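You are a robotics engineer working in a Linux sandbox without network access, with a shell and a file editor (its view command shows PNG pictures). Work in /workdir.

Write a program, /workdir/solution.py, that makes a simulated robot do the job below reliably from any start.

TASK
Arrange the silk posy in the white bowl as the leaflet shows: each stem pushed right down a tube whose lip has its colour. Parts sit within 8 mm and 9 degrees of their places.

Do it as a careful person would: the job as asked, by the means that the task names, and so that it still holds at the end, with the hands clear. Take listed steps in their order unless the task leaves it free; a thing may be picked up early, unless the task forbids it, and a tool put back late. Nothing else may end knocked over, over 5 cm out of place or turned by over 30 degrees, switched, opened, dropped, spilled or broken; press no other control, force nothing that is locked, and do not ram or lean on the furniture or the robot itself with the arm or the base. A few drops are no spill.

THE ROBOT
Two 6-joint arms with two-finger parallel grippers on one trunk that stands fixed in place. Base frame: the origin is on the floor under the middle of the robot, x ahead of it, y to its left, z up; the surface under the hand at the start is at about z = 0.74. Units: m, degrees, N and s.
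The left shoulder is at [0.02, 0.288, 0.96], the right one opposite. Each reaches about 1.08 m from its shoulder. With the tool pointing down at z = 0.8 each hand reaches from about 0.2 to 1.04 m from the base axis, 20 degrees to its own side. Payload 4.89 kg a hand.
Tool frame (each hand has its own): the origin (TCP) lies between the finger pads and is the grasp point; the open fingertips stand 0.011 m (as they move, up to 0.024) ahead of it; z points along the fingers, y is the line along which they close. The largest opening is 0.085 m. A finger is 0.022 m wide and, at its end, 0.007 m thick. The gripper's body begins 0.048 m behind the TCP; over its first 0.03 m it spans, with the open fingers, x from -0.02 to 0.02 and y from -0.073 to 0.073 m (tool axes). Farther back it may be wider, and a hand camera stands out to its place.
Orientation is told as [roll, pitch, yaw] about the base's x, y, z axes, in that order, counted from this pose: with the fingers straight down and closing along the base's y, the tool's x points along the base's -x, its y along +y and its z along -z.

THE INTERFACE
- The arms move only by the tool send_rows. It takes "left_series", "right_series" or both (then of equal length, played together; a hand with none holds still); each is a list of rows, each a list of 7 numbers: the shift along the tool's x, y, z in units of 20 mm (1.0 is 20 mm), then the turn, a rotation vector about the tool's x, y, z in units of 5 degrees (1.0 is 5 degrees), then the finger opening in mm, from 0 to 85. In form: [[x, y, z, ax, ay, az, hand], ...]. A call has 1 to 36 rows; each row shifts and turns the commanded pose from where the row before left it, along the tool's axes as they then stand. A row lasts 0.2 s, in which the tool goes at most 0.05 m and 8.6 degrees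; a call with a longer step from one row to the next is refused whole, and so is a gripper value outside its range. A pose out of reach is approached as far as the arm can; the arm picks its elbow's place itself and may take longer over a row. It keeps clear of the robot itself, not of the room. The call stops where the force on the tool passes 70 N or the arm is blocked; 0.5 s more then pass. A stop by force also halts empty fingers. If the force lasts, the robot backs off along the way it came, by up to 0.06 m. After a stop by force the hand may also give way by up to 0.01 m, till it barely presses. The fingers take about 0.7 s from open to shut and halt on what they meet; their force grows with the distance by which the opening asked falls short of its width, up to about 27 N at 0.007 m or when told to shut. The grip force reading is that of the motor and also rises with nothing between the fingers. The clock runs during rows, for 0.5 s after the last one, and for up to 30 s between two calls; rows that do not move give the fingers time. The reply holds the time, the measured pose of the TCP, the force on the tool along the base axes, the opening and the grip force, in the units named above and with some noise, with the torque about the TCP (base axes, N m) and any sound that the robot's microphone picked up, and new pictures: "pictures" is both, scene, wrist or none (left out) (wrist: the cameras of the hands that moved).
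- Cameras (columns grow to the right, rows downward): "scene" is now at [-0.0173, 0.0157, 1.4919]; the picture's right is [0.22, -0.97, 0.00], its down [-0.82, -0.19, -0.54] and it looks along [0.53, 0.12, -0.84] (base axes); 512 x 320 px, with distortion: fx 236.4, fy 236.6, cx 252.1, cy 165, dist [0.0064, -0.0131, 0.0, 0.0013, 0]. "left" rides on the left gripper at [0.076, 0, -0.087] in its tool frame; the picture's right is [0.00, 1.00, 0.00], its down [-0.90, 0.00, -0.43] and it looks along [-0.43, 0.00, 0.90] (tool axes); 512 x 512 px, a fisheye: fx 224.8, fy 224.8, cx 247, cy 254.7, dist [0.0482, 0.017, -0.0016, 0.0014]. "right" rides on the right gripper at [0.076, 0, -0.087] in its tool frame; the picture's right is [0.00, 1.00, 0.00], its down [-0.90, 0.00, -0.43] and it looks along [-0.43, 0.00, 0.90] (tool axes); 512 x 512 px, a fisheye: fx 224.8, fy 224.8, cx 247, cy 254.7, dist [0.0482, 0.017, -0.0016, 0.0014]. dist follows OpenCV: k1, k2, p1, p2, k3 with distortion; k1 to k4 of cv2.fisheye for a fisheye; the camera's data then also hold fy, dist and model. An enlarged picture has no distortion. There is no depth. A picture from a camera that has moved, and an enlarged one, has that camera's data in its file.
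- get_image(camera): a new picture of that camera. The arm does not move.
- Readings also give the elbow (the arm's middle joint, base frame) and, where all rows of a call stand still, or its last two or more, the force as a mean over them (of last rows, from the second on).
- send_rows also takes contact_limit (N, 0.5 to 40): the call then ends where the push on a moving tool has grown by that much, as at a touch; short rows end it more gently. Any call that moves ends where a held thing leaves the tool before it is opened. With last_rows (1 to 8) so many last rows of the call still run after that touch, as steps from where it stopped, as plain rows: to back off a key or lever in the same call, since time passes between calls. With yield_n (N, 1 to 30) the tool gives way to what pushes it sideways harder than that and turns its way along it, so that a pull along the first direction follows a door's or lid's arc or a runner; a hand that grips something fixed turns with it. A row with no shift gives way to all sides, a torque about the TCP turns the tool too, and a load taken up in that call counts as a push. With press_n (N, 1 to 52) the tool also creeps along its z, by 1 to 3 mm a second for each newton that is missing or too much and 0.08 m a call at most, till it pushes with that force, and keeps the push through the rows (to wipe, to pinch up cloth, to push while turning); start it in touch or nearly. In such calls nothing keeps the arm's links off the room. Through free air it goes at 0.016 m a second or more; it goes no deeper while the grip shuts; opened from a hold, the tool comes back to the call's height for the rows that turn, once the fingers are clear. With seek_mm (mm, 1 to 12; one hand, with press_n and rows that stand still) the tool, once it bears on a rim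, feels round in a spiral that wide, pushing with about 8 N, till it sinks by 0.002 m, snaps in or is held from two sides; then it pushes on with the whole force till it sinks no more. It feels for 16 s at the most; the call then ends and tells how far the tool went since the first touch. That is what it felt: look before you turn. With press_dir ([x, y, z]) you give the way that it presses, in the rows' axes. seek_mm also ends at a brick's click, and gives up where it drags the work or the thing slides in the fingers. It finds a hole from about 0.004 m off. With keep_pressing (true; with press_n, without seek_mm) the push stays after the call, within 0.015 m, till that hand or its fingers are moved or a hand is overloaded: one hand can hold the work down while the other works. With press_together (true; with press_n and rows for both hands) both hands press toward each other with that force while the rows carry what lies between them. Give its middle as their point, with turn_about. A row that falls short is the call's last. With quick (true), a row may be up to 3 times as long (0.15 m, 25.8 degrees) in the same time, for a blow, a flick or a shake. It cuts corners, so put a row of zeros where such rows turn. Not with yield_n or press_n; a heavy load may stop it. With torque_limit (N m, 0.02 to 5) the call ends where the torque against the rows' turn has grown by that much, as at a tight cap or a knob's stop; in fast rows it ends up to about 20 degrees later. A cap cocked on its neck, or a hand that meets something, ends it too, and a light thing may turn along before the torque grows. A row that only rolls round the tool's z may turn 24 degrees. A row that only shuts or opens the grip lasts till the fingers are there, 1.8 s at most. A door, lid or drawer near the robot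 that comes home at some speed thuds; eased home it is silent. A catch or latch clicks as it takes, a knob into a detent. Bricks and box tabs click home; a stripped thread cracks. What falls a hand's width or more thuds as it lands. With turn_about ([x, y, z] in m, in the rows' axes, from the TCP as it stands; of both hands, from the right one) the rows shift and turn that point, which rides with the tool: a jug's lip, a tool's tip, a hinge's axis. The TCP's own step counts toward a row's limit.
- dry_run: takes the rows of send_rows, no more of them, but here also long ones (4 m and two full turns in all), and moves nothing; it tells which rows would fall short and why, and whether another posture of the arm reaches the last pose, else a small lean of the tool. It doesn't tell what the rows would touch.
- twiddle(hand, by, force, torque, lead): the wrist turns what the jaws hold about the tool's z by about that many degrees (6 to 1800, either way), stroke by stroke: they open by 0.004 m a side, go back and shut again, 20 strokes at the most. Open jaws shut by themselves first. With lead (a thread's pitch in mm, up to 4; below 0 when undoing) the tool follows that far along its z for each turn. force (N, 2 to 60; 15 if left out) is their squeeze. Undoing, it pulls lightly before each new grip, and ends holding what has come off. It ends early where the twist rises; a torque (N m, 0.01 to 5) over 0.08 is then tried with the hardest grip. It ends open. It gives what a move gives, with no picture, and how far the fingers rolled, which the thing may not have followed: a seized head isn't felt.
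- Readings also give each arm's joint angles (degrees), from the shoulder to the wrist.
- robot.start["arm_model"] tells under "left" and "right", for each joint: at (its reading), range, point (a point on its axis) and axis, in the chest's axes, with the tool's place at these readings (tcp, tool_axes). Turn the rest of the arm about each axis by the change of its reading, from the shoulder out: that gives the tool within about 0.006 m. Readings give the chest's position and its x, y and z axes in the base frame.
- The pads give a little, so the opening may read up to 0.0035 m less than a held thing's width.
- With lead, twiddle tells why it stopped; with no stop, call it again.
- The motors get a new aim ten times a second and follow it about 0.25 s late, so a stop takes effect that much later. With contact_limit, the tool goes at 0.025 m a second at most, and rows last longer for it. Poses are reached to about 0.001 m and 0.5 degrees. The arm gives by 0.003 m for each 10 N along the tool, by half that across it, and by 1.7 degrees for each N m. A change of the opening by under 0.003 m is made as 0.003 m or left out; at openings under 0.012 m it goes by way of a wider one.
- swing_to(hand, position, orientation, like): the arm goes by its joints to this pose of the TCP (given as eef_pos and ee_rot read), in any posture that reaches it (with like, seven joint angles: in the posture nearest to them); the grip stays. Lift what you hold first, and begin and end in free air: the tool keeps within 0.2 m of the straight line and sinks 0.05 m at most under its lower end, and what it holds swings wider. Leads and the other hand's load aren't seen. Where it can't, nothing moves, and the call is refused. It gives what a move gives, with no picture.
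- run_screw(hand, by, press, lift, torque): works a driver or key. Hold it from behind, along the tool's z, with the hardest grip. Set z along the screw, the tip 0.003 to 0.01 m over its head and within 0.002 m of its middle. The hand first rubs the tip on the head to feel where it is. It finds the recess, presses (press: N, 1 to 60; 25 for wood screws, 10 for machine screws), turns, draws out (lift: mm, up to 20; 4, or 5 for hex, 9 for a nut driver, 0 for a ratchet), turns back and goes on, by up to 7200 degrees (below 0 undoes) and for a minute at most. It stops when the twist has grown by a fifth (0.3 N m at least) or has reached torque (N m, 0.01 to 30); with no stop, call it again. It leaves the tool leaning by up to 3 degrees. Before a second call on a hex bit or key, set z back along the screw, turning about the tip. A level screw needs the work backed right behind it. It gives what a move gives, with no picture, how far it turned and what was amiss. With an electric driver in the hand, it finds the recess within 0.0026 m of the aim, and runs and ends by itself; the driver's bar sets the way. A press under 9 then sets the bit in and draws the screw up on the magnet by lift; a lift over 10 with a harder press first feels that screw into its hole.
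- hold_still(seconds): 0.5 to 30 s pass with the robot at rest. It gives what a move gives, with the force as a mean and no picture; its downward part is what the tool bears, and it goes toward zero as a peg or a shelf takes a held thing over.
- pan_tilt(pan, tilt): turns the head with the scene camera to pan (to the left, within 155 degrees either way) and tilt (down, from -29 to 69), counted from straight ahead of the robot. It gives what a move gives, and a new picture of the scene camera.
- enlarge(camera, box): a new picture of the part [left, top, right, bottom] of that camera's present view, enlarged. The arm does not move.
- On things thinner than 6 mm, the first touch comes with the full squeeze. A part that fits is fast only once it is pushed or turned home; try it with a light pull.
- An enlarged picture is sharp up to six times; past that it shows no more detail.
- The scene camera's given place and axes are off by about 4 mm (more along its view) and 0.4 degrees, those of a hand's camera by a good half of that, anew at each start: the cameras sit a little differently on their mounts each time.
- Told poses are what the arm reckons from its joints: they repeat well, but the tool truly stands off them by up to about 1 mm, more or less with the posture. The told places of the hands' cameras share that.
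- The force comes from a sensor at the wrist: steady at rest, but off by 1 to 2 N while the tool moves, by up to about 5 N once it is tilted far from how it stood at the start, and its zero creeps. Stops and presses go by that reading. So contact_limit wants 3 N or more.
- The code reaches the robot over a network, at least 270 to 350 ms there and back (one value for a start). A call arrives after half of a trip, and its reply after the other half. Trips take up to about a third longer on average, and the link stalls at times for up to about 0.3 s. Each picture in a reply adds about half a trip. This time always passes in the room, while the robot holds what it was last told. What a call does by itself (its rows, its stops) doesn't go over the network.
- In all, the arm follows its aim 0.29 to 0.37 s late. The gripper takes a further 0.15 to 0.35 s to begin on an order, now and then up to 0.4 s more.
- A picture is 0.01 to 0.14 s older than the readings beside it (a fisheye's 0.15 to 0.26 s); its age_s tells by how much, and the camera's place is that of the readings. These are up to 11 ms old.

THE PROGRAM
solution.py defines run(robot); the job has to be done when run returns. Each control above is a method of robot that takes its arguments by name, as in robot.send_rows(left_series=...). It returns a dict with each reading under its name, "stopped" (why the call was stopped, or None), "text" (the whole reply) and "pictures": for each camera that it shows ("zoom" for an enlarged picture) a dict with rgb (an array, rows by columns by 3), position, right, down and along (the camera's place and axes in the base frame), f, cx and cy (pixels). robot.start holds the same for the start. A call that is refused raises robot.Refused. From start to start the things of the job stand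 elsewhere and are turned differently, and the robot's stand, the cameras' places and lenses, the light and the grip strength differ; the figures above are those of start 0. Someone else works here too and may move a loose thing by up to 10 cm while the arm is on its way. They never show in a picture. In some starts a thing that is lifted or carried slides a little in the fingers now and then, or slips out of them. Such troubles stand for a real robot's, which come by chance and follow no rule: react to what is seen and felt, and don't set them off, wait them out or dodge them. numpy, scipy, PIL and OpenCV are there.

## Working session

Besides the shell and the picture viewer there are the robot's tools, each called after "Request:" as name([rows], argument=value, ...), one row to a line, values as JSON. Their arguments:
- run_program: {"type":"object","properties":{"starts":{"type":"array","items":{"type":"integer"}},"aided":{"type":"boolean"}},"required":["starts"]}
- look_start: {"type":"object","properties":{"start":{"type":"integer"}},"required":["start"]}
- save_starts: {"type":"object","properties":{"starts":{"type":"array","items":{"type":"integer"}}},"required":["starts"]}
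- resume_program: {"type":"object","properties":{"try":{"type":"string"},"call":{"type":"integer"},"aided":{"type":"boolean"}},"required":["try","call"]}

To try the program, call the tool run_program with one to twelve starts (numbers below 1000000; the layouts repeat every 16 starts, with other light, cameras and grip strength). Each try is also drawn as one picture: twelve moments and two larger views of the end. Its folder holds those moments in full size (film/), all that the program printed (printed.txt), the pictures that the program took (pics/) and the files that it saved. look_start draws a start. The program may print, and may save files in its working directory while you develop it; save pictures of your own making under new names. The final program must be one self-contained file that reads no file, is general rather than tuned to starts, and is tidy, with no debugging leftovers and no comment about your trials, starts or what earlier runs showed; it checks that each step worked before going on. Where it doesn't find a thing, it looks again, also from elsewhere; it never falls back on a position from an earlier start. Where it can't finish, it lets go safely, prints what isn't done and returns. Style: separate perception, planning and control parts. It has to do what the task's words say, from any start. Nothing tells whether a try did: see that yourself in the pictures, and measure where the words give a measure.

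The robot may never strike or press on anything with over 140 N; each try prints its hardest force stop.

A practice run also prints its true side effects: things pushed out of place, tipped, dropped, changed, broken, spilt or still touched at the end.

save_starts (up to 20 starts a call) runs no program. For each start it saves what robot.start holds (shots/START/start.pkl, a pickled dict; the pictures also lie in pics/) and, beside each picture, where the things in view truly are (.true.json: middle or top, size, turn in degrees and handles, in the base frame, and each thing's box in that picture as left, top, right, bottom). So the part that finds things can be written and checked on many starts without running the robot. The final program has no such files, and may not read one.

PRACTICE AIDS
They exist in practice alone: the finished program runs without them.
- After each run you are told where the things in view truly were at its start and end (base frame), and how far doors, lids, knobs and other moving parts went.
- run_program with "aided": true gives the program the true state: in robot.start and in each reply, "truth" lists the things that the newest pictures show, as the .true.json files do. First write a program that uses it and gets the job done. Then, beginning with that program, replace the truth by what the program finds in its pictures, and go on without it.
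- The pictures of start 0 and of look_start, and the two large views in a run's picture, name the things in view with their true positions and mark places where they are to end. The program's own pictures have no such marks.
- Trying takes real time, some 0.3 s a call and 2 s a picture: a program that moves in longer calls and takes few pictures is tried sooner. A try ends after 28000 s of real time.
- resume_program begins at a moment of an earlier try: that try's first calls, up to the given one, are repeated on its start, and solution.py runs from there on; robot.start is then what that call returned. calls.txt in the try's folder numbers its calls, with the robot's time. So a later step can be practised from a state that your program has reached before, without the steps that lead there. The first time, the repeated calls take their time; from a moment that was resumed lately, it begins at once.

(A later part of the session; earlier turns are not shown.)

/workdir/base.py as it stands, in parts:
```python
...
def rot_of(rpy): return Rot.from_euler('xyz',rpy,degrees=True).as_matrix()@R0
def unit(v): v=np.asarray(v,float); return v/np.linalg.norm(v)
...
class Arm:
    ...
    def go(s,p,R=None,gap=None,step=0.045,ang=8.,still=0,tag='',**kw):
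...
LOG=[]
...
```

View /workdir/v/a.png

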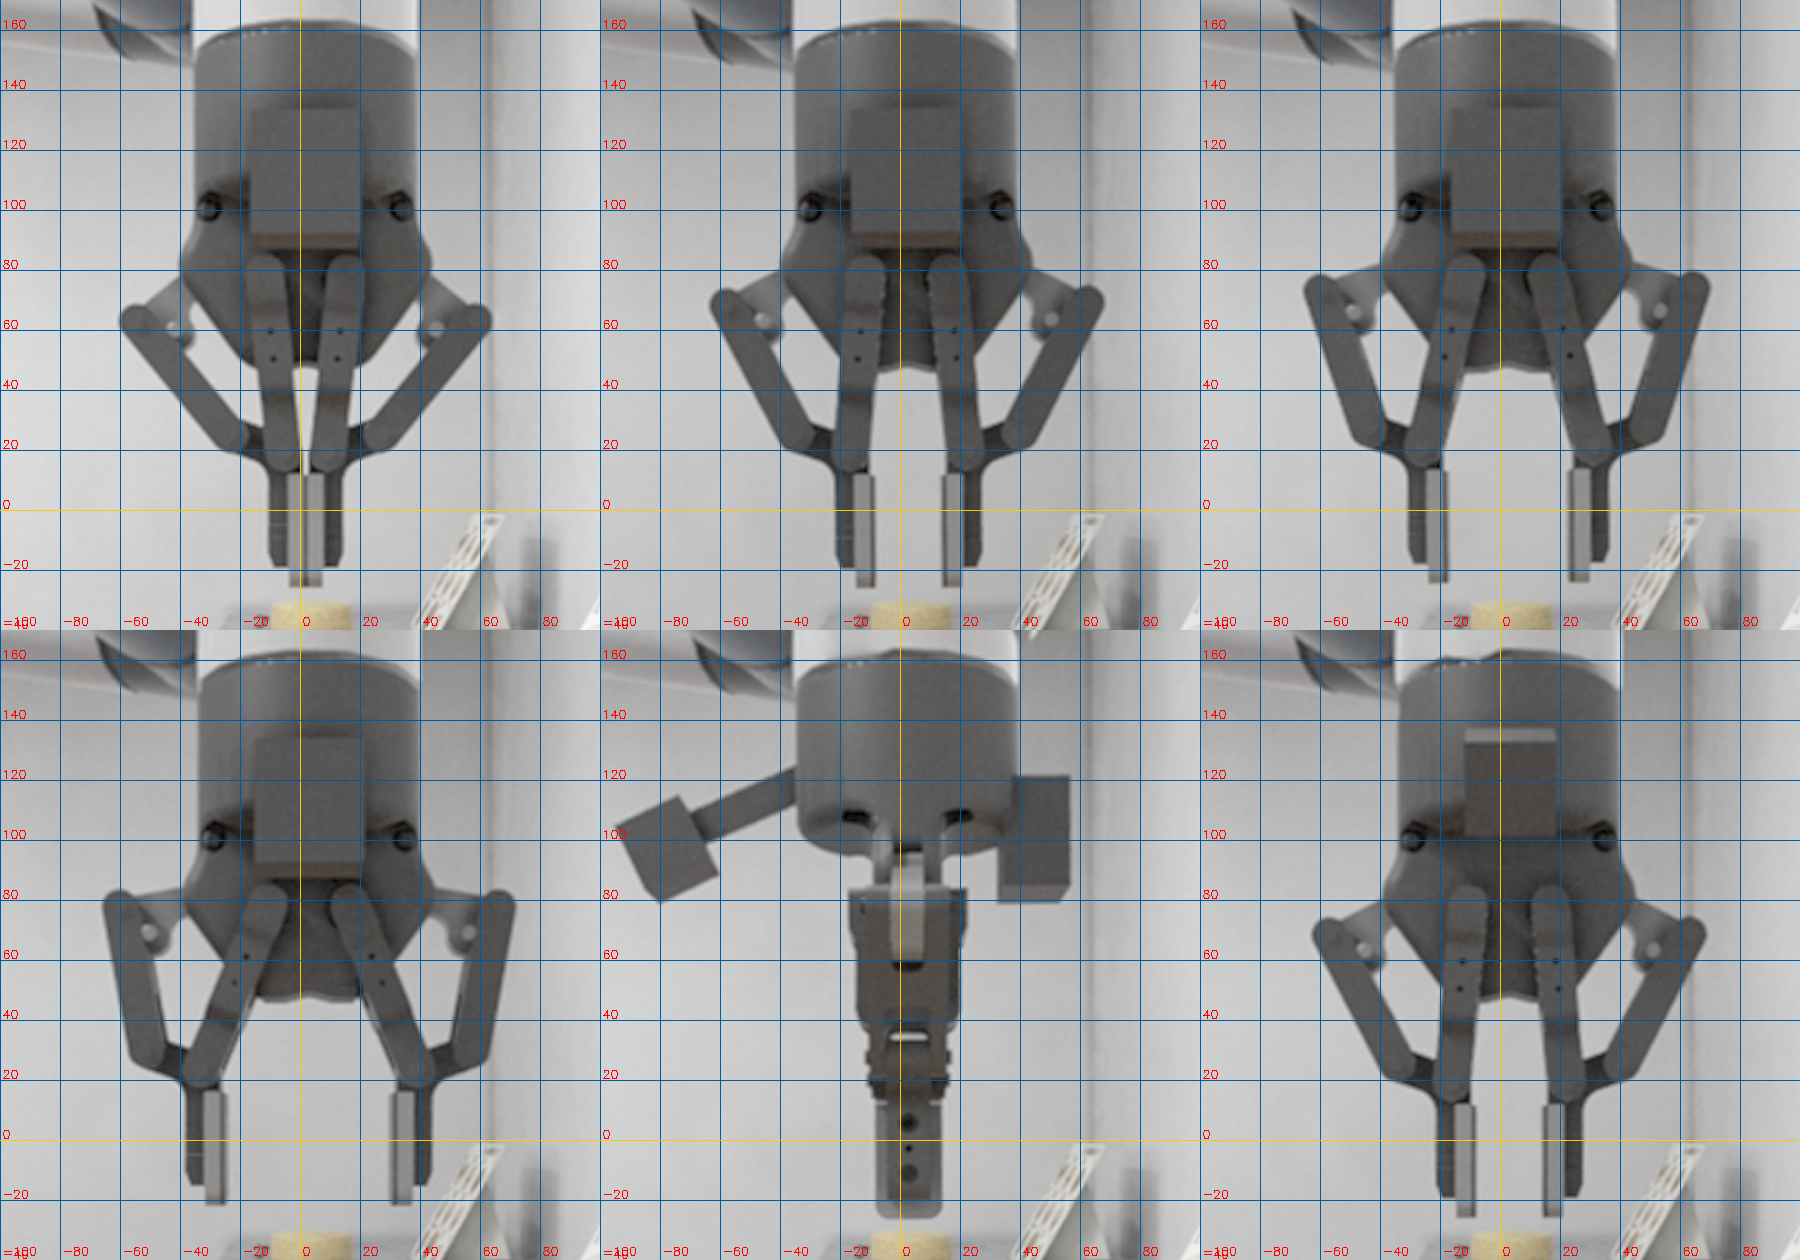

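```bash
cd /workdir && cat > exp4.py <<'EOF'
def run(robot):
    A={s:Arm(robot,s) for s in ('left','right')}
    B=np.array([t for t in robot.start['truth'] if t['name']=='posy bowl'][0]['centre']); B[2]=0.81
    def snap(a,name,box):
        rep=robot.enlarge(camera=a.side,box=box); rep=dict(rep); rep['side']=a.side; rep['tcp']=a.p; rep['R']=a.R; rep['reply']={k:v for k,v in a.rep.items() if k!='pictures'}; LOG.append((name,rep))
    V=rot_of([0,0,0])
    for side,sg,ys in (('right',-1,(-0.28,-0.1,0.08)),('left',1,(0.26,0.44,0.62))):
        a=A[side]; o=A['left' if side=='right' else 'right']
        if side=='right': o.go([0.5,0.55,1.07],V)
        for x,y in [(0.42,y) for y in ys[::-sg]]+[(0.62,y) for y in ys[::sg]]:
            a.go([x+0.076,y,1.06],V,gap=85,still=1); snap(a,'survey',[127,35,367,280])
        for yaw,tilt,dist in ((0,0,0.26),(-sg*100,0,0.18),(sg*70,0,0.18),(0,20,0.18)):
            R=rot_of([0,-tilt,yaw]); cam=B-dist*(R@unit([-0.2,0,1])); a.go(cam-R@[0.076,0,-0.087],R,still=2); snap(a,'calib',[127,80,367,300])
        a.go([0.45,0.16+sg*0.42,1.07],V)
    pickle.dump(LOG,open('log.pkl','wb'))
EOF
cat base.py exp4.py > solution.py
```

```text
(no output)
```

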